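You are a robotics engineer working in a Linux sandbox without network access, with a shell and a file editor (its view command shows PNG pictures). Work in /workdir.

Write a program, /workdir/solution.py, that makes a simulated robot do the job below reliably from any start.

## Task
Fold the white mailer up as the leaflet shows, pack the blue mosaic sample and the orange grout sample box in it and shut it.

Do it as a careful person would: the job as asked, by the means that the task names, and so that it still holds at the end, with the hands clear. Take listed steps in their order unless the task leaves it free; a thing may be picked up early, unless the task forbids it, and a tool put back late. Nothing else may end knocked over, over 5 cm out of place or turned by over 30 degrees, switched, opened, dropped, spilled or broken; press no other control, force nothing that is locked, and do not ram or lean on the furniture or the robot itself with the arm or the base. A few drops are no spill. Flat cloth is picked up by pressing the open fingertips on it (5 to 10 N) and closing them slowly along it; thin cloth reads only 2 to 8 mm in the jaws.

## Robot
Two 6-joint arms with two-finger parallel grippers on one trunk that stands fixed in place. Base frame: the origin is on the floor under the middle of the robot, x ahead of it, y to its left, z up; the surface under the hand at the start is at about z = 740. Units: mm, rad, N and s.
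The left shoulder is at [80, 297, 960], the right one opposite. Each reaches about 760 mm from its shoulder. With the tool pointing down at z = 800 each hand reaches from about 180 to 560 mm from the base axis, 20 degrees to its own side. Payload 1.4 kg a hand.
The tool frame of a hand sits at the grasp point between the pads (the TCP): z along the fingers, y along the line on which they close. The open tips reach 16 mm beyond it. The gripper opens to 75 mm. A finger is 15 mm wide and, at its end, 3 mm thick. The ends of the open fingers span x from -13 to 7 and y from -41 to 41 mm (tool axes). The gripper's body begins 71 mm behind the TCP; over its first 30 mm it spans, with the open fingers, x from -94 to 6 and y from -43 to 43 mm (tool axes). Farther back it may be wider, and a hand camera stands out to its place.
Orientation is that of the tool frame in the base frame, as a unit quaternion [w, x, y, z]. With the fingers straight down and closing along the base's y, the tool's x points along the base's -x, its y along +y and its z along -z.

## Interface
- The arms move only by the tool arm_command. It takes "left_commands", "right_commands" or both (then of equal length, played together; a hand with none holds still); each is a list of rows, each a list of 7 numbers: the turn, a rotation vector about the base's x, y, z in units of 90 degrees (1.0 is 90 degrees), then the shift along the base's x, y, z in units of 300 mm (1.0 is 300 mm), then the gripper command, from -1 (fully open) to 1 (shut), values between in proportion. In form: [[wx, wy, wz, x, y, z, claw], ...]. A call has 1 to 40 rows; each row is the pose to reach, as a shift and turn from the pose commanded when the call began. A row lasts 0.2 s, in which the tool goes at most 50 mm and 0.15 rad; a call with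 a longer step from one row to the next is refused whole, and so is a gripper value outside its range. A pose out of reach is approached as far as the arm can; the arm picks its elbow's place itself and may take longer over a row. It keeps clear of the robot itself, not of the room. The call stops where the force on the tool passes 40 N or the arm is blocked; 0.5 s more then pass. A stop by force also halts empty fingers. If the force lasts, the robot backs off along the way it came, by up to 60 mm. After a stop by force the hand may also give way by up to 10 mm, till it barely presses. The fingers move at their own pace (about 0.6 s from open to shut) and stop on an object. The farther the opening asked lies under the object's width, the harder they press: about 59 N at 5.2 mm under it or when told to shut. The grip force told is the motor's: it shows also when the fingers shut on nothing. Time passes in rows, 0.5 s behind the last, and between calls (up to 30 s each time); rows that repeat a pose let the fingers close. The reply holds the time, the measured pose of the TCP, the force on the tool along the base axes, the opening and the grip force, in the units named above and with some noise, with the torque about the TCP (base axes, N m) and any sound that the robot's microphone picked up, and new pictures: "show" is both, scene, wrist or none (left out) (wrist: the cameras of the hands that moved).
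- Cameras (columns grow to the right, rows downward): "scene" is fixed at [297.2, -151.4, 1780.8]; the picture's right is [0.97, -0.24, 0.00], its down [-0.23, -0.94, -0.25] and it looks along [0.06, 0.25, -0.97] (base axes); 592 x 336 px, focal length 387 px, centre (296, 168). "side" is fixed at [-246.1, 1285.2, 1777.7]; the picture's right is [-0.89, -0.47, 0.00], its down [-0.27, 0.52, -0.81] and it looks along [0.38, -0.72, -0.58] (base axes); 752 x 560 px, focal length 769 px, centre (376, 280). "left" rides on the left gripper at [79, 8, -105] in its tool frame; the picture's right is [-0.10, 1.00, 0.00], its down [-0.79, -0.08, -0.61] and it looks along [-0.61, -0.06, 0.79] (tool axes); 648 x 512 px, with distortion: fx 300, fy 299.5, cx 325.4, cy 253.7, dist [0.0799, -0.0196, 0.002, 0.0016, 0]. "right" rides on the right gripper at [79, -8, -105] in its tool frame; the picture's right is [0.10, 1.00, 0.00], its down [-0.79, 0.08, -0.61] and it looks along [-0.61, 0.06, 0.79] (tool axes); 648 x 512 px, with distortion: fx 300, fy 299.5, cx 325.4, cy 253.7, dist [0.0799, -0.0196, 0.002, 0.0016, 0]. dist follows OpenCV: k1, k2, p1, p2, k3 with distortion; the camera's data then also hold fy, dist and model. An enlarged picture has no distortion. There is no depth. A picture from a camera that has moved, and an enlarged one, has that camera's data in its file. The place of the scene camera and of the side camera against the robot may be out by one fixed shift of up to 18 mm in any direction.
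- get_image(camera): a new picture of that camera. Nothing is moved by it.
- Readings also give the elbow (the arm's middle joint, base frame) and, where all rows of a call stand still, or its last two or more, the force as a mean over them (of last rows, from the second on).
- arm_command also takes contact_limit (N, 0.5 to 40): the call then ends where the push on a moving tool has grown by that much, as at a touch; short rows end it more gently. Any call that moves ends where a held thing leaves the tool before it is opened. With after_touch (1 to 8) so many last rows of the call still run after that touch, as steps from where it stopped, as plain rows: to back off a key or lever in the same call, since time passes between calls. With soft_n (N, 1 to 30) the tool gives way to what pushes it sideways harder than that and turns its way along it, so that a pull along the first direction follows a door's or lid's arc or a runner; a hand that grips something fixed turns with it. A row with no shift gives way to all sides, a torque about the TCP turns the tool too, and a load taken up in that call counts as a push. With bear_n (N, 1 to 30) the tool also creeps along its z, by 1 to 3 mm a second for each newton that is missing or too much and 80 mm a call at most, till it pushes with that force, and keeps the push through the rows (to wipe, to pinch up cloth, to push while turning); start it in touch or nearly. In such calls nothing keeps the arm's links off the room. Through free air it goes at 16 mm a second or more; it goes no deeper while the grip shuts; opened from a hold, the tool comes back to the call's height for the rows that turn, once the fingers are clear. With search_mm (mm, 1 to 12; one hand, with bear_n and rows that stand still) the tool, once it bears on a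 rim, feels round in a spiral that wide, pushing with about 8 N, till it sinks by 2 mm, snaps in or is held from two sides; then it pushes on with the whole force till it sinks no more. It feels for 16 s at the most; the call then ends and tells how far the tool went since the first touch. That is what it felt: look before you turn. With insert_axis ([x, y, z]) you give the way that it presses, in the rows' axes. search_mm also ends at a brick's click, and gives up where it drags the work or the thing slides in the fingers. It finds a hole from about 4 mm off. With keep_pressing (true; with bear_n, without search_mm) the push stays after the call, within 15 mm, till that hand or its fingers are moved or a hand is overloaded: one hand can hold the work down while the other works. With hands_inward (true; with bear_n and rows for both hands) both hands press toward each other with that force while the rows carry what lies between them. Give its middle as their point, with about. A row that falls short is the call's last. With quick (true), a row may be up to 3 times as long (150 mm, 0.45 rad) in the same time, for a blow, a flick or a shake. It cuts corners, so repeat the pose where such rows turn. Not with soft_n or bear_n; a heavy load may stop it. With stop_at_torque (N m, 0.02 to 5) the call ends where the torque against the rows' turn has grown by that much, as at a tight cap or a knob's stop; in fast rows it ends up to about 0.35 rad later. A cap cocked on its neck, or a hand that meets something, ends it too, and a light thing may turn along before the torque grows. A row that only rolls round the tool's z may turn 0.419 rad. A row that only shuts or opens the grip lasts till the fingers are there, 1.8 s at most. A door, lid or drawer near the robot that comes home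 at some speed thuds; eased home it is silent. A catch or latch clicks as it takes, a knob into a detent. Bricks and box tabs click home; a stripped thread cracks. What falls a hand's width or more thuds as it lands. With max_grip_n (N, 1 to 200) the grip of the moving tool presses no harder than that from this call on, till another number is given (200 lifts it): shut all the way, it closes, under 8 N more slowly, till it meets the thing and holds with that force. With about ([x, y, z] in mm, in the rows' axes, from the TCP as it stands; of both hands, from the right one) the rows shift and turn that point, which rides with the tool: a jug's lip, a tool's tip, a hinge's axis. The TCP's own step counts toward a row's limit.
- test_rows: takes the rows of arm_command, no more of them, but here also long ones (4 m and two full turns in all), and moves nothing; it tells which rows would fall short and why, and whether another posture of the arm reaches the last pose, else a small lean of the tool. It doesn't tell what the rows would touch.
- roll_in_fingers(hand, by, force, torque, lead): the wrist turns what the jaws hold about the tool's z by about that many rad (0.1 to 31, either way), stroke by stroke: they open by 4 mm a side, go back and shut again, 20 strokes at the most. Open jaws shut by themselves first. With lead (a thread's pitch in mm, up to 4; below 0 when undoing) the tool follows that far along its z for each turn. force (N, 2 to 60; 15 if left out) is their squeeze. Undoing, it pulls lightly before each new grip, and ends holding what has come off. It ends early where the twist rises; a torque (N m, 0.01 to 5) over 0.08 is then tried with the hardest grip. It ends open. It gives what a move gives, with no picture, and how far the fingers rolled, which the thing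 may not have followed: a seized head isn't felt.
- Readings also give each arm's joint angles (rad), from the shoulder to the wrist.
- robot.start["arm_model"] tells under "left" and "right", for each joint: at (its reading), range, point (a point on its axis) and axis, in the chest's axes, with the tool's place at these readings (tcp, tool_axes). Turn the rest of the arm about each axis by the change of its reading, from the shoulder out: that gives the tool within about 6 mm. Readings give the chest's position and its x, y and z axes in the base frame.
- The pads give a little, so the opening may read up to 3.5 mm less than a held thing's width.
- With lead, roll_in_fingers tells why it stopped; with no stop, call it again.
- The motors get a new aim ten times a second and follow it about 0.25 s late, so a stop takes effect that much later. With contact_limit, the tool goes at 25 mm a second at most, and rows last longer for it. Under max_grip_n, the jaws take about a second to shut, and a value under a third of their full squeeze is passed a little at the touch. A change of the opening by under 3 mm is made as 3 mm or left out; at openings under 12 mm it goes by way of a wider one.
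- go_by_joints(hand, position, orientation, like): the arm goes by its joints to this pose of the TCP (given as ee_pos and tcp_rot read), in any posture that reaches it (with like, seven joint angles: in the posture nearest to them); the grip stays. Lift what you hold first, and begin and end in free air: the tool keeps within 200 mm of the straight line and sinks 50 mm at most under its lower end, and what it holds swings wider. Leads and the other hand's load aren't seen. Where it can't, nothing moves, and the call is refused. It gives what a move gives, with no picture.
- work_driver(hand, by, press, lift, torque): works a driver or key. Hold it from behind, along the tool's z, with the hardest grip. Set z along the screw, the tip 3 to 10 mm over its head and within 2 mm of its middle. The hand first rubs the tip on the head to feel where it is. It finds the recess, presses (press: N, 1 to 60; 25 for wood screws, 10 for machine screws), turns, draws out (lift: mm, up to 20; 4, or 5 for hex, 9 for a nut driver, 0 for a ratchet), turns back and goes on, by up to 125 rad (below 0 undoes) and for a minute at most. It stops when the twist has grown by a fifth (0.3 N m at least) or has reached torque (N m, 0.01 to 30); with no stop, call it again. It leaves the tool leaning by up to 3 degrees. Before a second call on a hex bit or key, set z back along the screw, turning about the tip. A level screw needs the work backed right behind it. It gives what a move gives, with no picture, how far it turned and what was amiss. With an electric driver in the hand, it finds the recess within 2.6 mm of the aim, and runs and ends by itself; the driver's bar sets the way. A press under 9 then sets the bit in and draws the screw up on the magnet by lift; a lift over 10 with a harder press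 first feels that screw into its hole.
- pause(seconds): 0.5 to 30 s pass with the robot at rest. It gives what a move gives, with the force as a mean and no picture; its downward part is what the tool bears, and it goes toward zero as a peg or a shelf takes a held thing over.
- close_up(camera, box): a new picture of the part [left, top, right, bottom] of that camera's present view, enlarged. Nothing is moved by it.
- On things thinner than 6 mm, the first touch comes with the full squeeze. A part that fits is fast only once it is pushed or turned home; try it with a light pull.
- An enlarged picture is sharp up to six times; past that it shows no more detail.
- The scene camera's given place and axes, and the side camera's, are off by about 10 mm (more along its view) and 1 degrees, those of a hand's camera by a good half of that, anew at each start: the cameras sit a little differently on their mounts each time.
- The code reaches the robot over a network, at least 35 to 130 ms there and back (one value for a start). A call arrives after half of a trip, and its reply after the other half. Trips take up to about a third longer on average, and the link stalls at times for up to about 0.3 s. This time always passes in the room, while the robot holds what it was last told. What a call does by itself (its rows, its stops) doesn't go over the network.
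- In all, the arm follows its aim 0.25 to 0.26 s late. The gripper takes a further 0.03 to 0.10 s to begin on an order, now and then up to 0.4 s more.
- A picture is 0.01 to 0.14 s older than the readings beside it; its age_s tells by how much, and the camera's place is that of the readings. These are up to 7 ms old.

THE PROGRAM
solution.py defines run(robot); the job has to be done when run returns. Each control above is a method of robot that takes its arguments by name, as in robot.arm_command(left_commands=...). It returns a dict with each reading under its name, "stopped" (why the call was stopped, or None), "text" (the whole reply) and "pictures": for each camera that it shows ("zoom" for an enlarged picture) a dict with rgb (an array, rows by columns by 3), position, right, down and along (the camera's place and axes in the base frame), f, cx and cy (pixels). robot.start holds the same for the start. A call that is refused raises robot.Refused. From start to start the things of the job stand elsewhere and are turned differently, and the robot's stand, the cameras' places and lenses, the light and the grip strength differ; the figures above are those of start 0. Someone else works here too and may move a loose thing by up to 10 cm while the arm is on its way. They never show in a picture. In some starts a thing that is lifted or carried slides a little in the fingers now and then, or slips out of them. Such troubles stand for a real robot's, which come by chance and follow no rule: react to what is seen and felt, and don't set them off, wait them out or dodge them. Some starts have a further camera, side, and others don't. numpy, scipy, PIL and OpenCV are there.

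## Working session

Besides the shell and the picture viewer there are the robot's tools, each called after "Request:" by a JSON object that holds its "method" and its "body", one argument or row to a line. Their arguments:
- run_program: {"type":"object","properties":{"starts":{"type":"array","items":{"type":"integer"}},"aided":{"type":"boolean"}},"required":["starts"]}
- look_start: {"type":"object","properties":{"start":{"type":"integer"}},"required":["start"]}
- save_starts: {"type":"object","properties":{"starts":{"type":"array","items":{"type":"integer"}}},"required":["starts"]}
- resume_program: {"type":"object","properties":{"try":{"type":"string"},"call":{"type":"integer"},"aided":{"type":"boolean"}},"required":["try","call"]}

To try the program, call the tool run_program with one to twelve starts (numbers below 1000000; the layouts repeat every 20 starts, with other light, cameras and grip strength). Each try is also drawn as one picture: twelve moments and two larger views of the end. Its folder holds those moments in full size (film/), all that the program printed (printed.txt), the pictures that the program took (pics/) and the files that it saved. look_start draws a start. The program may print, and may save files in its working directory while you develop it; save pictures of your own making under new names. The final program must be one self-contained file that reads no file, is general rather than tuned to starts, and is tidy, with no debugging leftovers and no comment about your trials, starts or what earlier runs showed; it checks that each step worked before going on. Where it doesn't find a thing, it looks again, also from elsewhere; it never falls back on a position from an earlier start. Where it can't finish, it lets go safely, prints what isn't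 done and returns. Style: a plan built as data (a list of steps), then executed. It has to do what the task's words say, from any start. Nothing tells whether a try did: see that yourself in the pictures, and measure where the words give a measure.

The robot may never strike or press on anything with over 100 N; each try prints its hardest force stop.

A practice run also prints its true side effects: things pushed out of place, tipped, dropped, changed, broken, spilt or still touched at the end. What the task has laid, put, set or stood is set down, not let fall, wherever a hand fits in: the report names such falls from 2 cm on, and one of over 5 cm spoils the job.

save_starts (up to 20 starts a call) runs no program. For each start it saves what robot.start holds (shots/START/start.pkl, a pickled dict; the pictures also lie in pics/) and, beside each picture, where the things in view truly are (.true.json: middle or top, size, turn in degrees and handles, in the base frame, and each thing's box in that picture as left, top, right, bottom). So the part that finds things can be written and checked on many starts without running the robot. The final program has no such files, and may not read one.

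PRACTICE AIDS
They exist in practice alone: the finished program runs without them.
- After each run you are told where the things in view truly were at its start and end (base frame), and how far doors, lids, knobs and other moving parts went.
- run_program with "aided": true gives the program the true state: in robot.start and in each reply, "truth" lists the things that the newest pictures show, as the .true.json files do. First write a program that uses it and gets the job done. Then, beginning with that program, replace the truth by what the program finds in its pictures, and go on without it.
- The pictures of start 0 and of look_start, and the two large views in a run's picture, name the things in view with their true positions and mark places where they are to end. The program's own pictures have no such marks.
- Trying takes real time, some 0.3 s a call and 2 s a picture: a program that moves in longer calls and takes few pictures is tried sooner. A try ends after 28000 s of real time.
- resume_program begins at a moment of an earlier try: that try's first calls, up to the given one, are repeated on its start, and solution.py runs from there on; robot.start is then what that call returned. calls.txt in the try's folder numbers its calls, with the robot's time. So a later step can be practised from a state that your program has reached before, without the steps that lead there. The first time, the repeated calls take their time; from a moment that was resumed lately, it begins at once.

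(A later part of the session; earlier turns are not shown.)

```bash
cd /workdir/dev; cat folds.py
```

```text
# ---------------------------------------------------------------- folding

FLIPS = (1, -1)
PIN = 12.0


def jaw(crease, roll, inner, gap):
    """The middle of the fingertips when the one on the crease's inner side stands at inner."""
    return inner + crease.ray(roll) * gap / 2


def pinch_ear(bench, side, wall):
    """Lifts the wall's ear off the table: one fingertip pins the card, the other bears on the ear's edge."""
    name, along, slant, top = "%s %s ear" % (side, wall), 90 * SIGN[wall], -2.5, 34
    hand, crease, behind = bench.hands[side], Crease(bench.mailer, name), (-3, -1.5, -4.5)[bench.attempt % 3]
    if bench.mailer.angles[name] > 9:
        return
    lean, flip = bench.choose(side, product((0, -10, 10, -20, 20), FLIPS), lambda lean, flip: [
        (jaw(crease, a, crease.at(along, -3, 0, 3), 66), crease.axes(a, lean, flip), 66, bench.mailer) for a in (slant, top)], PANELS)

    def stop(inner, roll, gap, jaws=None, pin=0.0, rest=0.0, pull=0.0):
        half = crease.ray(roll) * gap / 2
        return inner + half, crease.axes(roll, lean, flip), jaws, wrench((-half, pin * DOWN), (half, rest * DOWN - pull * crease.out))

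    def inner():
        return hand.pose()[0] - crease.ray(slant) * hand.gap / 2

    bench.approach(side, *stop(crease.at(along, behind, 0, 45), slant, 66)[:2], 66, max_grip_n=200)
    crease = Crease(bench.mailer, name)
    bench.go(side, stop(crease.at(along, behind, 0, 9), slant, 66))
    bench.settle(side, within=0.8)
    if not bench.touch(side, DOWN, 15, 4):
        raise Trouble("the blank was not felt")
    bench.go(side, stop(inner(), slant, 66, None, 22, 3))
    while hand.grip < 2 and hand.jaws > 55:
        bench.go(side, (None, None, hand.jaws - 3.2), rest=3)
    bench.go(side, (None, None, None, stop(inner(), slant, 62, None, 24, 2, 6)[3]))
    if hand.grip < 10:
        bench.go(side, (None, None, hand.jaws - 3.2), rest=3)
    bench.note("squeeze", side)  #dev
    pivot = inner()
    bench.go(side, *[stop(pivot, a, hand.gap, None, 22, -0.5, 6) for a in range(1, top + 1, 3)], turn=1.6)
    bench.note("rolled", side)  #dev
    bench.wait(3)
    bench.let_go(side, WIDE, 40 * crease.ray(top + 60))
    bench.look({name: 17})
    if bench.mailer.angles[name] < 9:
        raise Trouble("the ear did not come up")


def raise_wall(bench, side, wall, top, place):
    """Takes the raised ear by its edges and turns the wall up with it; on the way the blank slides to place."""
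    pinch_ear(bench, side, wall)
    hand, along, slant, start = bench.hands[side], 127 * SIGN[side], -3.0, bench.mailer
    now, far = max(0, start.angles[wall]), max(0, place[0] - start.place[0]) * (wall == "back")
    carry = 22 + far / 7
    share = [(slant, 0), (12, 0), (22, 0.3 if far > 40 else 0), (carry + 1, 1), (top, 1)]
    course = [(a, np.interp(a, *zip(*share))) for a in np.arange(slant, 22, 4)]
    course += [(np.interp(t, [s for _, s in share[2:4]], [22, carry + 1]), t) for t in np.linspace(share[2][1], 1, 8)]
    course += [(a, 1) for a in np.linspace(carry + 1, top, 8)[1:]]
    course = [(now + slant, 0)] + [(a, t) for a, t in course if a > now + slant + 1]

    def stage(roll, t):
        mailer = start.but({wall: roll - slant}, place=start.place + t * (place - start.place))
        return Crease(mailer, wall), mailer

    def poses(lean, flip):
        for roll, t in course[::-4] + course[:1]:
            crease, mailer = stage(roll, t)
            yield crease.at(along, 33, roll - slant, 3), crease.axes(roll, lean, flip), 56, mailer

    lean, flip = bench.choose(side, product((0, 10, -10, 20, -20), FLIPS), poses,
                              (wall, "%s %s ear" % (side, wall), side + " outer", side + " wing"))
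    crease = Crease(start, wall)
    bench.approach(side, crease.at(along, 32, now, 55), crease.axes(now + slant, lean, flip), 70)
    start, crease = bench.mailer, Crease(bench.mailer, wall)
    bench.go(side, (crease.at(along, 32, now, 9), crease.axes(now + slant, lean, flip)))
    bench.settle(side)
    if not bench.touch(side, -crease.ray(now + 90), 15, 4):
        raise Trouble("the blank was not felt")
    height = (hand.pose()[0] - crease.origin) @ crease.ray(now + 90)
    bench.go(side, (crease.at(along, 32.5, now, height), crease.axes(now + slant, lean, flip), 0, 3 * DOWN), rest=3, max_grip_n=50)
    bench.note("edge grip", side)  #dev
    if not 51 < hand.gap < 58.5:
        raise Trouble("the ear is not between the fingers")
    radius, height = ((hand.pose()[0] - crease.origin) @ crease.ray(now + a) for a in (0, 90))
    stops = []
    for roll, t in course[1:]:
        crease, _ = stage(roll, t)
        stops.append((crease.at(along, radius, roll - slant, height), crease.axes(roll, lean, flip), None,
                      wrench((-30 * crease.ray(roll), (1.5 + 4 * max(0, roll - carry) / 40) * DOWN))))
    bench.go(side, *stops, step=8, turn=3)
    bench.settle(side, within=2)
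    bench.note("raised", side)  #dev
    bench.mailer = stage(top, 1)[1]
    bench.look({wall: top + 2}, 12)
    if bench.mailer.angles[wall] < 0.8 * top:
        raise Trouble("the %s wall did not come up" % wall)


def stand_off(bench, side):
    """The hand lets go of what it may hold and backs off a little."""
    hand = bench.hands[side]
    if not hand.is_free():
        bench.let_go(side, min(hand.gap + 20, WIDE), 50 * unit(0.25 * UP - hand.pose()[1][:, 2]))
    bench.forget(side)


def pin_floor(bench, side):
    """Holds the floor down with the fingertips."""
    mailer = bench.mailer
    spot = mailer.at(-25, 10, CARD)
    option = bench.choose(side, product((-25, -15, -35), (15, 30), (180, 225)), lambda *option: [
        (spot, mailer.axes(*option), 0, mailer.but({"back": a})) for a in (mailer.angles["back"], 108)], ("floor",))
    bench.fly(side, spot + 40 * UP, mailer.axes(*option), 0)
    bench.go(side, (spot + 5 * UP,), (spot, None, None, 15 * DOWN), step=20)


def bend_back_wall(bench, side):
    """Takes the lid by its wing and bends the back wall so far over that it stands upright by itself afterwards."""
    hand, helper, now = bench.hands[side], OTHER[side], bench.mailer.angles["back"]
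    crease = Crease(bench.mailer, "back")
    along, radius, lean = bench.choose(side, [(-106, 103, -69), (-108, 100, -66), (-108, 110, -72), (-100, 100, -72)], lambda along, radius, lean: [
        (crease.at(along, radius, a), crease.axes(a - 90, lean, -1), CARD, bench.mailer.but({"back": a})) for a in (now, 149)],
        ("lid", "right wing"), 14)
    tip, R = crease.at(along, radius, now), crease.axes(now - 90, lean, -1)
    bench.fly(side, tip - 62 * R[:, 2], R, 34)
    bench.go(side, (tip,), step=20)
    bench.settle(side)
    bench.go(side, (None, None, 0), rest=3, max_grip_n=200)
    bench.note("wing grip", side)  #dev
    if hand.gap < 1:
        raise Trouble("the wing is not between the fingers")
    along, *way = crease.locate(hand.pose()[0])
    radius = math.hypot(*way)
    stand_off(bench, helper)
    pin_floor(bench, helper)
    bench.look({"back": now - 3}, 8)
    crease = Crease(bench.mailer, "back")

    def stop(angle, torque, lid=0):
        hinge, across = crease.at(-90, 63, angle), torque / 63
        tip = crease.at(along, 63, angle) + (radius - 63) * crease.ray(angle + lid)
        down = np.interp(angle, (70, 95, 110, 130, 150), (1, 6, 2 * across, 0.9 * across, 0.45 * across))
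        return tip, crease.axes(angle + lid - 90, lean, -1), None, wrench((hinge - tip, across * crease.ray(angle + 90) - down * crease.ray(angle)))

    def bending(angle):
        return 1.75 * angle + 75 + 38 * max(0, angle - 136)

    def bend(*angles):
        for angle in (a for a in angles if a > now):
            bench.go(side, stop(angle, bending(angle)), step=10, turn=4)

    bend(62, 75, 90, 104)
    bench.let_go(helper, 0, bench.mailer.way(-50, 130, 60))
    bench.park(helper)
    bend(115, 127, 138)
    with suppress(Trouble):
        bend(144, 149)
        bench.wait(6)
    bench.truth("held", ["scene"])  #dev
    bench.go(side, *[stop(a, 4.4 * (a - 88), -5 * (a < 95)) for a in range(140, 89, -10)], step=10, turn=4)
    bench.note("back", side); bench.truth("", ["scene"])  #dev
    bench.let_go(side, 30, -62 * hand.pose()[1][:, 2])
    bench.mailer = bench.mailer.but({"left back ear": -18, "right back ear": -18})
    bench.look({"back": 87, "lid": -2}, 6)
    if bench.mailer.angles["back"] < 79:
        raise Trouble("the back wall does not stay up")


def take_wall(bench, side, place=None):
    """Takes the front wall over by its faces and stands it upright, with the floor at place."""
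    hand, mailer = bench.hands[side], bench.mailer
    crease, now = Crease(mailer, "front"), mailer.angles["front"]
    along, lean, flip = bench.choose(side, product((-68, -62), (-40, -30, -50), FLIPS), lambda along, lean, flip: [
        (crease.at(along, 36, a) - back * crease.axes(a - 90, lean, flip)[:, 2], crease.axes(a - 90, lean, flip), jaws, mailer.but({"front": a}))
        for a, jaws, back in [(now, 28, 0), (now, 28, 50), (90, CARD, 0)]], ("front", "right front ear"), 11)
    tip, R = crease.at(along, 36, now), crease.axes(now - 90, lean, flip)
    bench.fly(side, tip - 50 * R[:, 2], R, 28)
    bench.go(side, (tip,), step=20)
    bench.settle(side)
    bench.go(side, (None, None, 0), rest=3, max_grip_n=50)
    bench.note("face grip", side)  #dev
    if hand.gap < 1:
        raise Trouble("the front wall is not between the fingers")
    tip, R = hand.goal = hand.pose()
    now = crease.angle_of(R[:, 1] * np.sign(R[:, 1] @ crease.ray(now + 90))) - 90
    shift = -(tip - crease.origin) @ crease.ray(now + 90) / sind(now)
    bench.mailer = mailer.but({"front": now}, place=mailer.place + shift * crease.out * (1, 1, 0))
    bench.carry(side, "front")
    bench.go(side, bench.holding(bench.mailer, 3))
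    stand_off(bench, OTHER[side])
    bench.note("taken %.0f shift %.1f" % (now, shift), side)  #dev
    slide(bench, side, place or bench.mailer.place, 89)


def slide(bench, side, place, angle=None):
    """Slides the floor to place while the held front wall turns to that angle; then bears down so that the floor stays there."""
    start = bench.feel()
    hand, first = bench.hands[side], start.angles["front"]
    stages = [start.but({"front": first + t * ((angle or first) - first)}, place=start.place + t * (place - start.place)) for t in np.linspace(0, 1, 9)]
    bench.go(side, *[bench.holding(stage, 3) for stage in stages], step=12, turn=4)
    bench.settle(side, within=2)
    for _ in range(3):
        height = hand.pose()[0][2]
        hand.goal, hand.way = (hand.pose()[0], hand.goal[1]), np.zeros(6)
        bench.go(side, (None, None, None, bench.holding(stages[-1], PIN)[3]))
        if hand.pose()[0][2] > height - 1.5:
            break
    hand.goal = hand.pose()[0], hand.goal[1]
    bench.note("pinned", side)  #dev
    bench.look()
    if hand.gap < 1 or np.linalg.norm((bench.mailer.place - place) * (1, 1, 2)) > 30:
        raise Trouble("the mailer did not slide along")


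def tip_on(mailer, name, along, radius, R):
    """Where the shut fingertips stand when they touch the panel's outer face there."""
    crease, angle = Crease(mailer, name), mailer.angles[name]
    way, balls = crease.ray(angle + 90), fingers(0)
    balls = balls[balls[:, 2] > -5]
    return crease.at(along, radius, angle, -CARD / 2) - way * (balls[:, :3] @ R.T @ way + balls[:, 3]).max()


def folding(mailer, name, lever):
    """The force that folds the panel on, at that distance from its crease."""
    crease, angle = Crease(mailer, name), mailer.angles[name]
    return crease.ray(angle + 90) * crease.stiffness * (0.4 * max(angle, 0) + 17) / lever


EAR_LEANS = {"left back ear": {0: (-10, 32, 247), 105: (-15, 30, 247), 150: (-42, 30, 247)},
             "left front ear": {0: (12, 30, 265)},
             "right back ear": {0: (5, -58, 190), 105: (-45, -45, 135), 145: (-45, -30, 112)},
             "right front ear": {0: (-25, -45, 270), 105: (0, -45, 247), 145: (0, -32, 228)}}


def fold_ear(bench, side, wall):
    """Pushes an ear in by its foot, so far that it springs back only to square."""
    mailer, name = bench.feel(), "%s %s ear" % (side, wall)
    first, leans = mailer.angles[name], EAR_LEANS[name]

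    def stop(angle, *change):
        stage = mailer.but({name: angle})
        R = mailer.axes(*[np.interp(angle, list(leans), lean) + c for lean, c in zip(zip(*leans.values()), change)])
        height = np.interp(angle, (0, 95, 150), (17, 27, 14))
        return tip_on(stage, name, SIGN[wall] * (64 + height), 42, R), R, 0, folding(stage, name, 42), stage

    def entry(*change):
        tip, R = stop(first, *change)[:2]
        tip = tip - 11 * Crease(mailer, name).ray(first + 90)
        return tip - 50 * R[:, 2], tip, R

    angles = [first + 10] + [a for a in (35, 60, 85, 105, 122, 138, 150, 155) if a > first + 15]
    change = bench.choose(side, product((0, 7, -7), (0, 7, -7), (0, 12, -12)), lambda *change: [
        (tip, R, 0, stage) for tip, R, _, _, stage in (stop(a, *change) for a in angles[::-1])]
        + [(tip, entry(*change)[2], 0, mailer) for tip in entry(*change)[:2]], (name,), 14)
    above, behind, R = entry(*change)
    bench.fly(side, above, R, 0)
    bench.go(side, (behind,), step=20, rest=0)
    bench.track(side, [stop(a, *change)[:4] for a in angles], 2, step=12)
    bench.truth("ear", ["scene"])  #dev
    bench.wait(5)
    bench.go(side, *[(*stop(a, *change)[:3], NO_PUSH) for a in (135, 115, 95)], step=12, rest=0)
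    bench.let_go(side, 0, -75 * stop(95, *change)[1][:, 2])
    bench.look({name: 91, "back": 82} if name == "left back ear" else {name: 91})
    if bench.mailer.angles[name] < 72:
        raise Trouble("the %s does not stay in" % name)


def stand_back_wall(bench, side):
    """Presses the folded back ear down by its top edge, which draws the back wall upright."""
    name, mailer = side + " back ear", bench.feel()
    first, last = (Crease(mailer.but({"back": a}), name).at(123, 28, mailer.angles[name]) for a in (mailer.angles["back"], 93))
    R = mailer.axes(*bench.choose(side, product((-20, -27), (0, 8), (270, 260)), lambda *option: [
        (last, mailer.axes(*option), 0, mailer.but({"back": 93}))], (name,), 14))
    bench.fly(side, first + 25 * UP, R, 0)
    bench.go(side, (first + 4 * UP,), step=20)
    bench.settle(side)
    bench.go(side, (first, None, None, DOWN), (last, None, None, mailer.way(-1.2, 0, -3)), step=4, rest=2)
    bench.note("stood", side); bench.truth("stood", ["scene"])  #dev
    bench.let_go(side, 0, mailer.way(-12, 0, 40))
    bench.look({"back": 89})
    if bench.mailer.angles["back"] < 82:
        raise Trouble("the back wall does not stand upright")


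def roll_side(bench, side):
    """Gets under the tilted side and sweeps it up; then one finger backs the outer wall and the other rolls the inner wall in."""
    holder, hand, s = OTHER[side], bench.hands[side], SIGN[side]
    parts = outer, top, inner, *_ = [side + " " + name for name in ("outer", "top", "inner", "front ear", "back ear")]

    def stop(rise, curl, along, lean, flip):
        share = np.interp(curl, (0, 24, 111, 158, 180), (0, 12, 99, 99, 67))
        stage = bench.mailer.but({outer: rise, top: share, inner: curl - share}, tilt=0)
        crease = Crease(stage, outer)
        upper = Crease(stage, inner).at(along, np.interp(curl, (100, 150), (41, 47)), curl - share, -3.5)
        if curl < 50:
            roll, gap, backing = -56, np.interp(rise, (30, 80), (0, 70)), 0
            force = unit(folding(stage, inner, 1)) * np.linalg.norm(folding(stage, outer, 100))
        else:
            _, out, up = crease.locate(upper)
            roll = np.interp(curl, (125, 155, 180), (0, 9, 5)) - math.degrees(math.atan2(max(0, up - 38), 3 - out))
            gap = (3 - out) / cosd(roll) + max(0, sind(roll)) * (64 - up) - CARD
            force = unit(folding(stage, inner, 1)) * np.interp(curl, (50, 110, 160), (1.8, 3.3, 3.8))
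            backing = np.interp(curl, (50, 140), (1.5, 3.5))
        half = crease.ray(roll) * (gap + CARD) / 2
        return upper + half, crease.axes(roll, lean, flip), gap, wrench((-half, force), (half, -backing * crease.out)), stage

    def entry(along, lean, flip):
        crease = Crease(flat, outer)
        return [(crease.at(along, out, 0, up), crease.axes(-56, lean, flip), 0) for out, up in ((160, 60), (140, 37), (99, 35))]

    course = [(rise, 0.3 * rise) for rise in (28, 41, 54, 66, 78, 90)] + [(90, curl) for curl in (40, 55, 70, 85, 100, 115, 130, 145, 158)]
    flat = bench.feel()
    bench.go(holder, bench.holding(flat), bench.holding(flat.but(tilt=13 * s)), step=5, turn=2)
    bench.settle(holder)
    flat = bench.feel()
    option = bench.choose(side, product((-8, -2), (-29, -33, -36), (s,)), lambda *option: [(*pose, flat) for pose in entry(*option)] + [
        (tip, R, gap, stage) for tip, R, gap, _, stage in (stop(*key, *option) for key in course[::-2])], parts, 14)
    bench.mailer = flat.but(tilt=13 * s)
    bench.fly(side, *entry(*option)[0])
    bench.go(side, *entry(*option)[1:], step=12, rest=0)
    bench.truth("under", ["scene"])  #dev
    bench.mailer = flat
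    bench.move({holder: [bench.holding(flat), bench.holding(flat, PIN)], side: [(None, None, None, UP)]}, step=5, turn=2)
    bench.feel()
    bench.track(side, [stop(*key, *option)[:4] for key in course], 2, step=12)
    tip, R, _, _, stage = stop(90, 180, *option)
    bench.go(side, (tip, R, 0, NO_PUSH), step=20, rest=5, max_grip_n=20)
    bench.note("closed", side); bench.truth("closed", ["scene"])  #dev
    if hand.gap > 11.5:
        bench.go(side, (None, None, 0), rest=3, max_grip_n=200)
    bench.mailer = stage.but({top: 69, inner: 111})
    if hand.gap > 11.5:
        raise Trouble("the %s inner wall is not down" % side)


def seat_side(bench, side, wanted):
    """Presses the rolled wall down with the palm, while the jaws keep its tabs over their slots, till so many tabs have clicked."""
    hand = bench.hands[side]
    crease = Crease(bench.mailer, side + " outer")
    R = crease.axes(0, -47, SIGN[side])

    def press(height, force, jaws=None):
        tip = crease.at(16, crease.locate(hand.pose()[0])[1], 0, height)
        bench.go(side, (tip, R, jaws, wrench((-55 * crease.along, force * DOWN))), step=10, turn=4, rest=2)
        bench.note("press %d" % force, side); bench.truth("", ["scene"])  #dev

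    for _ in range(3):
        bench.go(side, (None, None, 15, NO_PUSH), max_grip_n=200)
        press(25, 0)
        bench.go(side, (None, None, 0), rest=6, max_grip_n=6)
        for force in (9, 14, 19):
            press(16, force)
        height = crease.locate(hand.pose()[0])[2]
        for force in (18, 23, 27, 31):
            if bench.clicks < wanted or force < 25:
                press(height - 1, force, 16)
        press(height, 2)
        if bench.clicks >= wanted:
            break
    bench.mailer = bench.mailer.but({"front": 89, "back": 89, side + " top": 88, side + " inner": 92,
                                     side + " front ear": 90, side + " back ear": 90})


def note_side_grip(bench, side):
    """The jaws have squared that side wall; their readings tell where the mailer is."""
    bench.anchor(side)
    tip, R = bench.hands[side].goal
    across = R[:, 1] * np.sign(R[:, 1] @ bench.mailer.way(0, 1, 0))
    heading = math.degrees(math.atan2(-across[0], across[1]))
    foot = rz(heading) @ vec(bench.mailer.locate(tip)[0], SIGN[side] * 99.6, 0)
    bench.mailer = bench.mailer.but(place=(*(tip - foot)[:2], heading))
    bench.carry(side, side + " outer")
    bench.note("holds", side); bench.truth("holds", ["scene"])  #dev


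def straddle(bench, side):
    """Brings the open jaws down over a standing side wall."""
    crease = Crease(bench.mailer, side + " outer")
    R = crease.axes(0, -22, SIGN[side])
    bench.approach(side, crease.at(-6, -3.4, 0, 30) - 60 * R[:, 2], R, 36)
    bench.go(side, (Crease(bench.mailer, side + " outer").at(-6, -3.4, 0, 30),), step=15)
    bench.settle(side)


def take_side(bench, side):
    """Takes a finished side wall from above."""
    straddle(bench, side)
    bench.go(side, (None, None, 0), rest=4, max_grip_n=200)
    if not 5 < bench.hands[side].gap < 13:
        raise Trouble("the %s wall is not between the fingers" % side)
    note_side_grip(bench, side)


def fold_side(bench, side, clicks):
    """Folds a side wall up and over its ears and locks it; the hand stays astride it."""
    angles = bench.mailer.angles
    standing = angles[side + " outer"] > 80 and angles[side + " top"] + angles[side + " inner"] > 165
    (straddle if standing else roll_side)(bench, side)
    seat_side(bench, side, clicks)
    if bench.clicks < clicks and not standing:
        raise Trouble("the %s tabs do not click" % side)


def hold_side(bench, side):
    """Leaves the mailer to the hand that has just folded that side; the other hand lets go."""
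    hand, helper = bench.hands[side], bench.hands[OTHER[side]]
    crease = Crease(bench.mailer, side + " outer")
    if bench.is_parked(side):
        straddle(bench, side)
    bench.go(side, (crease.at(-6, crease.locate(hand.pose()[0])[1], 0, 23), crease.axes(0, -29, SIGN[side]), 15, NO_PUSH),
             step=10, turn=4, max_grip_n=200)
    bench.go(side, (None, None, 0), rest=3)
    if not 5 < hand.gap < 13:
        raise Trouble("the %s wall is not between the fingers" % side)
    release(bench, helper.side)
    note_side_grip(bench, side)


def release(bench, side):
    """Lets go of a wall and takes the hand out of the way."""
    hand = bench.hands[side]
    if not bench.is_parked(side):
        bench.go(side, (*hand.pose(), None, NO_PUSH), rest=0, max_grip_n=200)
        bench.let_go(side, 28, 80 * unit(0.7 * UP - hand.pose()[1][:, 2]))
    bench.forget(side)
```

```bash
cd /workdir/dev; cat close.py
```

```text
# ---------------------------------------------------------------- packing and shutting

LEAN = -25


class Grasp:
    """How a hand holds a sample by its long sides: how far its tips lie ahead of the middle and over the foot, and its lean."""

    def __init__(self, lean):
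        self.ahead, self.over, self.lean = -8.0, 6.5, lean

    def pose(self, state, lift=0.0, pitch=0.0, roll=0.0):
        """The hand's pose for a sample that lies as in state, lifted and with its far end pitched up."""
        spot = Mailer(state[:3])
        return spot.at(self.ahead, 0, state[3] - TABLE + self.over + lift), spot.axes(self.lean - pitch, roll, 180)

    def state(self, tip, R):
        heading = math.degrees(math.atan2(-R[0, 1], R[1, 1]))
        return vec(*(tip - rz(heading) @ vec(self.ahead, 0, 0))[:2], heading, tip[2] - self.over)


def is_packed(bench, name):
    """Whether the sample lies on its part of the floor, clear of the tuck flap and the wings."""
    kind, state = SAMPLES[name], bench.samples[name]
    x, y, z = bench.mailer.locate(state[[0, 1, 3]])
    reach = np.abs(rz(state[2] - bench.mailer.place[2])) @ kind.size / 2
    return x - reach[0] > -60 and x + reach[0] < 67 and abs(y - kind.across) < 15 and z < 12


def pick(bench, side, name):
    """Takes a sample, if there is room with the lean that the hand needs later under the lid."""
    hand, kind, state = bench.hands[side], SAMPLES[name], bench.samples[name]
    jaws = kind.size[1] + 17
    ways = sorted((0, 180, -180), key=lambda turn: abs(state[2] + turn - 60))
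    lean, roll, turn = bench.choose(side, product((LEAN, -10, 5), (0, 8, -8), ways), lambda lean, roll, turn: [
        (*Grasp(lean).pose(state + (0, 0, turn, 0), lift, 0, roll), jaws, bench.mailer) for lift in (0, 30, 60)], ("samples", "floor"), 6)
    grasp = Grasp(lean)
    bench.fly(side, *grasp.pose(state + (0, 0, turn, 0), 60, 0, roll), jaws)
    seen = bench.spot_sample(side, name, state)
    if seen is None:
        raise Trouble("the %s is not where it was" % name)
    state = bench.samples[name] = seen + (0, 0, turn, 0)
    for lift, step in ((22, 20), (0, 8)):
        bench.go(side, grasp.pose(state, lift, 0, roll), step=step)
        bench.settle(side)
    bench.go(side, (None, None, 0), rest=5, max_grip_n=kind.grip)
    bench.note("sample grip", side)  #dev
    if abs(hand.gap - kind.size[1]) > 5:
        raise Trouble("the %s is not between the fingers" % name)
    bench.load = side, grasp
    bring(bench, side, name, grasp.pose(state, 25, 0, roll))


def bring(bench, side, name, *poses, step=25):
    """Carries the sample through these poses of the hand."""
    hand, kind = bench.hands[side], SAMPLES[name]
    try:
        bench.go(side, *[(*pose, None, kind.weight * UP) for pose in poses], step=step, tries=0)
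    finally:
        bench.samples[name] = bench.load[1].state(*hand.pose())
    if abs(hand.gap - kind.size[1]) > 6:
        raise Trouble("the %s has slipped out" % name)


def pack(bench, side, name):
    """Carries a sample low up to the mailer, lifts it over the wall and sets it down on the floor."""
    kind = SAMPLES[name]

    def spot(x, y, z):
        return vec(*bench.mailer.at(x, y, 0)[:2], bench.mailer.place[2], TABLE + z)

    if not bench.load:
        if bench.attempt:
            bench.seek_sample(side, name, vec(*bench.samples[name][:2], TABLE + 8))
        if is_packed(bench, name):
            return
        pick(bench, side, name)
    grasp, (x, y, heading, height) = bench.load[1], bench.samples[name]
    pitch, lever = grasp.lean - LEAN, kind.size[0] / 2 + grasp.ahead
    clear = 78 + lever * sind(pitch)
    if bench.mailer.locate(vec(x, y, 0))[1] < -150:
        bring(bench, side, name, grasp.pose(spot(0, -195, height - TABLE + 5)), grasp.pose(spot(-10, -170, clear), 0, pitch))
    else:
        bring(bench, side, name, grasp.pose(vec(x, y, heading, TABLE + clear), 0, pitch))
    bench.look(still=True)
    bring(bench, side, name, *[grasp.pose(spot(x, kind.across, clear), 0, pitch) for x in (-15, 4)])
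    seen = None if pitch else bench.spot_sample(side, name, bench.samples[name])
    if seen is not None:
        slid = bench.samples[name] - seen
        grasp.ahead += slid[:2] @ bench.mailer.way(1, 0, 0)[:2]
        grasp.over += np.clip(slid[3], 0, 8) * (slid[3] > 3)
    bench.note("over the box %s" % vars(grasp), side); bench.truth("over", ["scene"])  #dev

    def resting(angle, lift=0.0):
        """The near end on the floor, the far end still pitched up by that angle."""
        x = 4 - lever + lever * cosd(angle) - grasp.over * sind(angle)
        return grasp.pose(spot(x, kind.across, CARD + lever * sind(angle)), lift, pitch)

    for lift in (72, 10):
        bring(bench, side, name, resting(pitch, lift), step=15)
        bench.settle(side)
    bench.go(side, (*resting(pitch, -0.5), None, NO_PUSH), step=4, rest=2)
    bench.track(side, [(*resting(a), None, 0.12 * kind.grip * DOWN) for a in np.arange(pitch - 5, -1, -5)], 0.25 * kind.grip, rest=1)
    bench.note("set down", side)  #dev
    bench.let_go(side, kind.size[1] + 12, bench.mailer.way(-12, 0, 85))
    bench.forget(side)
    bench.samples[name] = spot(4, kind.across, CARD)
    seen = bench.spot_sample(side, name, bench.samples[name])
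    bench.look()
    if seen is not None:
        bench.samples[name] = seen
    if seen is None or not is_packed(bench, name):
        raise Trouble("the %s does not lie in its place" % name)


def pin_wall(bench, side):
    """Holds the mailer down with the fingertips on top of that side wall."""
    mailer, s = bench.mailer, SIGN[side]
    spot = mailer.at(0, s * 100, 67)
    R = mailer.axes(*bench.choose(side, product((0, -15), (s * 30, s * 38), (180, 180 + s * 30, 180 + s * 60)), lambda *option: [
        (spot, mailer.axes(*option), 0, mailer.but({"lid": a})) for a in (0, 30, 60)], [side + " " + name for name in ("outer", "top", "inner")]))
    bench.approach(side, spot + 30 * UP, R, 0)
    spot = bench.mailer.at(0, s * 100, 67)
    bench.go(side, (spot + 6 * UP,), step=15)
    bench.settle(side)
    bench.go(side, (spot, None, None, mailer.way(0, -2 * s, -20)), rest=2)
    bench.note("pin", side)  #dev
    if bench.hands[side].pose()[0][2] < spot[2] - 8:
        raise Trouble("the %s wall is not under the fingers" % side)


def fold_wing(bench, side):
    """One finger pushes the wing round while the other backs the lid, so far that the wing springs back only to square."""
    mailer, name = bench.mailer, side + " wing"
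    crease, first = Crease(mailer, name), mailer.angles[name]

    def stop(angle, lean, yaw):
        stage = mailer.but({name: angle})
        forward, inward = crease.ray(90 - yaw), crease.ray(180 - yaw)
        R = frame(sind(lean) * inward - cosd(lean) * crease.along, cosd(lean) * inward + sind(lean) * crease.along)
        pusher = crease.at(199, 40, angle, -2) - forward * np.interp(angle, (40, 100), (3.5, 0))
        gap = max(0, (pusher - crease.origin) @ crease.up + np.interp(angle, (95, 115), (6, 1.5)))
        force = folding(stage, name, 40)
        backing = -min(0, force @ crease.up) * crease.up
        return pusher - forward * gap / 2, R, gap, wrench((forward * gap / 2, force), (-forward * gap / 2, backing)), stage

    def entry(*option):
        tip, R, gap = stop(first, *option)[:3]
        tip = tip - (6 if gap else 14) * crease.ray(first + 90)
        return tip - (60 if gap else 45) * R[:, 2], tip, R, gap and gap + 16

    angles = [a for a in (10, 30, 50, 70, 90, 105, 120, 135, 147, 157) if a > first + 3]
    option = bench.choose(side, product((55, 62, 48), (0, 6, -6, 12)), lambda *option: [
        (tip, R, gap, stage) for tip, R, gap, _, stage in (stop(a, *option) for a in angles[::-2])]
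        + [(tip, *entry(*option)[2:], mailer) for tip in entry(*option)[:2]], (name, "lid"), 16)
    outside, behind, R, gap = entry(*option)
    bench.fly(side, outside, R, gap, max_grip_n=200)
    bench.go(side, (behind,), step=20, rest=0)
    bench.track(side, [stop(a, *option)[:4] for a in angles], 2, step=12)
    bench.wait(5)
    bench.note("wing", side); bench.truth("wing", ["scene"])  #dev
    tip, R, gap, _, _ = stop(100, *option)
    bench.go(side, (stop(135, *option)[0], R, stop(135, *option)[2], NO_PUSH), (tip, R, gap + 14), step=12)
    bench.go(side, (tip - 60 * R[:, 2],), step=20, rest=0)
    bench.look({name: 95})
    if bench.mailer.angles[name] < 86:
        raise Trouble("the %s does not stay in" % name)


def flap_stop(mailer, angle, lid, along, lean, flip, torque=0.0):
    """The stop of a hand that holds the flap at that angle and bears down along the lid."""
    stage = mailer.but({"flap": angle, "lid": lid})
    crease = Crease(stage, "flap")
    tip, twist = crease.at(along, 36, angle), torque * cross(crease.out, crease.up)
    push = wrench((crease.at(along, 0) - tip, -6 * crease.out - crease.up * torque / 124)) + np.r_[0, 0, 0, twist]
    return tip, crease.axes(angle - 90, lean, flip), None, push, stage


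def take_flap(bench, side, later=()):
    """Steadies the lid by its tuck flap, with room to turn to the later (flap, lid) angles; a hand that held it before lets go."""
    hand, mailer, s = bench.hands[side], bench.mailer, SIGN[side]
    now, lid = mailer.angles["flap"], mailer.angles["lid"]
    option = bench.choose(side, product((s * 66, s * 73), (s * 62, s * 72, s * 80, s * 88, s * 50), (-1, 1)), lambda *option: [
        (tip - back * R[:, 2], R, CARD, stage) for back in (0, 50)
        for tip, R, _, _, stage in (flap_stop(mailer, *key, *option) for key in [(now, lid), *later * (back == 0)])],
        ("flap",), 22)
    tip, R = flap_stop(mailer, now, lid, *option)[:2]
    bench.fly(side, tip - 50 * R[:, 2], R, 46)
    bench.go(side, (tip,), step=20)
    bench.settle(side)
    bench.go(side, (None, None, 0), rest=3, max_grip_n=200)
    bench.note("flap grip", side)  #dev
    if hand.gap < 1:
        raise Trouble("the flap is not between the fingers")
    if bench.flap_hold:
        leave_flap(bench, OTHER[side])
    bench.flap_hold = side, option
    bench.go(side, flap_stop(mailer, now, lid, *option)[:4])


def leave_flap(bench, side):
    if bench.flap_hold:
        bench.go(side, (None, None, None, NO_PUSH), rest=0)
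        bench.let_go(side, 30, -60 * bench.hands[side].pose()[1][:, 2])
        bench.forget(side)


def fold_flap(bench, side):
    """Turns the tuck flap in the jaws, only so far that it stays springy and holds the lid later."""
    mailer = bench.mailer
    spring, angles = Crease(mailer, "flap").stiffness, [a for a in range(8, 129, 20) if a > mailer.angles["flap"]]
    take_flap(bench, side, [(a, -a / 8) for a in angles[::-2]])
    option = bench.flap_hold[1]
    bench.go(side, *[flap_stop(mailer, a, -a / 8, *option, spring * (17 + 0.4 * a))[:4] for a in angles], step=12, turn=5)
    bench.wait(6)
    bench.note("flap", side); bench.truth("flap", ["scene"])  #dev
    bench.go(side, *[flap_stop(mailer, a, (60 - a) / 6, *option, spring * (a - 75))[:4] for a in (105, 90, 75)], step=12, turn=5)
    leave_flap(bench, side)
    bench.look({"flap": 75, "lid": -2})
    if bench.mailer.angles["flap"] < 62:
        raise Trouble("the flap does not stay folded")


def astride(mailer, slope, lean):
    """Tool axes with the jaws across the lid's front crease; the finger nearer the robot stands lower by slope degrees."""
    crease = Crease(mailer, "flap")
    return crease.axes(crease.angle_of(mailer.way(cosd(slope), 0, sind(slope))), lean, -1)


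def tip_lid(bench, side):
    """Pushes the lid half way down, so that its wings enter and it stays leaning over the mailer."""
    mailer = bench.mailer
    upright = 90 - mailer.angles["back"]

    def stop(angle, lean):
        stage = mailer.but({"lid": angle + upright})
        R = astride(mailer, max(0, angle - 20), lean)
        return tip_on(stage, "lid", 0, 103, R), R, 0, folding(stage, "lid", 103), stage

    first = mailer.angles["lid"] - upright
    angles = [a for a in (8, 16, 24, 32, 40) if a > first] + [48]
    lean, = bench.choose(side, product((-45, -52, -38)), lambda lean: [
        (tip, R, 0, stage) for tip, R, _, _, stage in (stop(a, lean) for a in (first, *angles))], ("lid", "flap"), 22)
    tip, R = stop(first - 7, lean)[:2]
    bench.fly(side, tip - 55 * R[:, 2], R, 0)
    bench.go(side, (tip,), step=20, rest=0)
    bench.track(side, [stop(a, lean)[:4] for a in angles], 2.5, step=12)
    bench.wait(3)
    bench.go(side, *[(*stop(a, lean)[:3], NO_PUSH) for a in (36, 22)], step=12, rest=0)
    bench.let_go(side, 0, 50 * UP)
    bench.look({"lid": 26 + upright})
    if bench.mailer.angles["lid"] - upright < 15:
        raise Trouble("the lid does not lean over the mailer")


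def shut_lid(bench, side):
    """One finger tucks the flap in behind the front wall while the other leads the lid down and then presses it home."""
    hand, mailer = bench.hands[side], bench.mailer
    upright, rest = 90 - mailer.angles["back"], mailer.angles["flap"]

    def stop(lid, flap, press, lean):
        stage = mailer.but({"lid": lid + upright, "flap": 90 if press else flap})
        crease = Crease(stage, "flap")
        reach = 28 if press else np.clip((3 - 36 * cosd(lid + flap)) / cosd(lid), 10, 28)
        first, second = crease.at(0, -reach, 0, -CARD / 2), crease.at(0, 36, flap, -CARD / 2)
        tucking = crease.ray(flap + 90) * crease.stiffness * min(1.3 * (flap - rest), flap - rest + 8) / 36
        leading = press or max(0, 4 * (lid - start[0]) + 30 - np.linalg.norm(tucking) * (36 + 124 * cosd(flap))) / (124 - reach)
        if press:
            second, tucking = first + mailer.way(-40 * cosd(flap), 0, 40 * sind(flap)), 0 * UP
        R, half = crease.axes(crease.angle_of(second - first) + 180, lean, -1), (second - first) / 2
        push = wrench((-half, crease.up * leading), (half, tucking))
        return first + half + 6 * abs(sind(lean)) * crease.ray(crease.angle_of(half) - 90), R, 2 * np.linalg.norm(half), push, stage

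    start = mailer.angles["lid"] - upright, rest, 0
    course = [(start[0] + t * (54 - start[0]), rest + u * (113 - rest), 0) for t, u in ((0.2, 0.24), (0.4, 0.48), (0.6, 0.72), (0.8, 0.9), (1, 1))]
    course += [(59, 114, 0), (64, 114, 0), (68, 108, 0), (71, -20, 3), (75, 0, 3)]
    home = [(82, 10, 4), (88, 12, 5), (90, 12, 10), (90, 12, 16)]
    if start[0] > 70:
        start, course, home = (min(start[0], 88), 10, 3), [], [key for key in home if key[0] >= min(start[0], 90)]
    lean, = bench.choose(side, product((-45, -52, -38)), lambda lean: [
        (tip, R, gap, stage) for tip, R, gap, _, stage in (stop(*key, lean) for key in [start, *course[::2], *home[::2]])], ("lid", "flap"), 22)
    tip, R, gap, _, _ = stop(*start, lean)
    bench.fly(side, tip + 35 * UP, R, gap + 4)
    bench.go(side, (tip + 8 * UP,), step=15)
    bench.settle(side)
    bench.track(side, [stop(*key, lean)[:4] for key in course[:-2]], 3.5, step=12, rest=1)
    bench.track(side, [stop(*key, lean)[:4] for key in course[-2:] + home], 2, step=12, rest=1)
    bench.wait(8)
    bench.let_go(side, hand.gap, 60 * UP)
    bench.look({"lid": 90 + upright})
    if bench.mailer.angles["lid"] - upright < 84:
        raise Trouble("the lid does not stay shut")
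```

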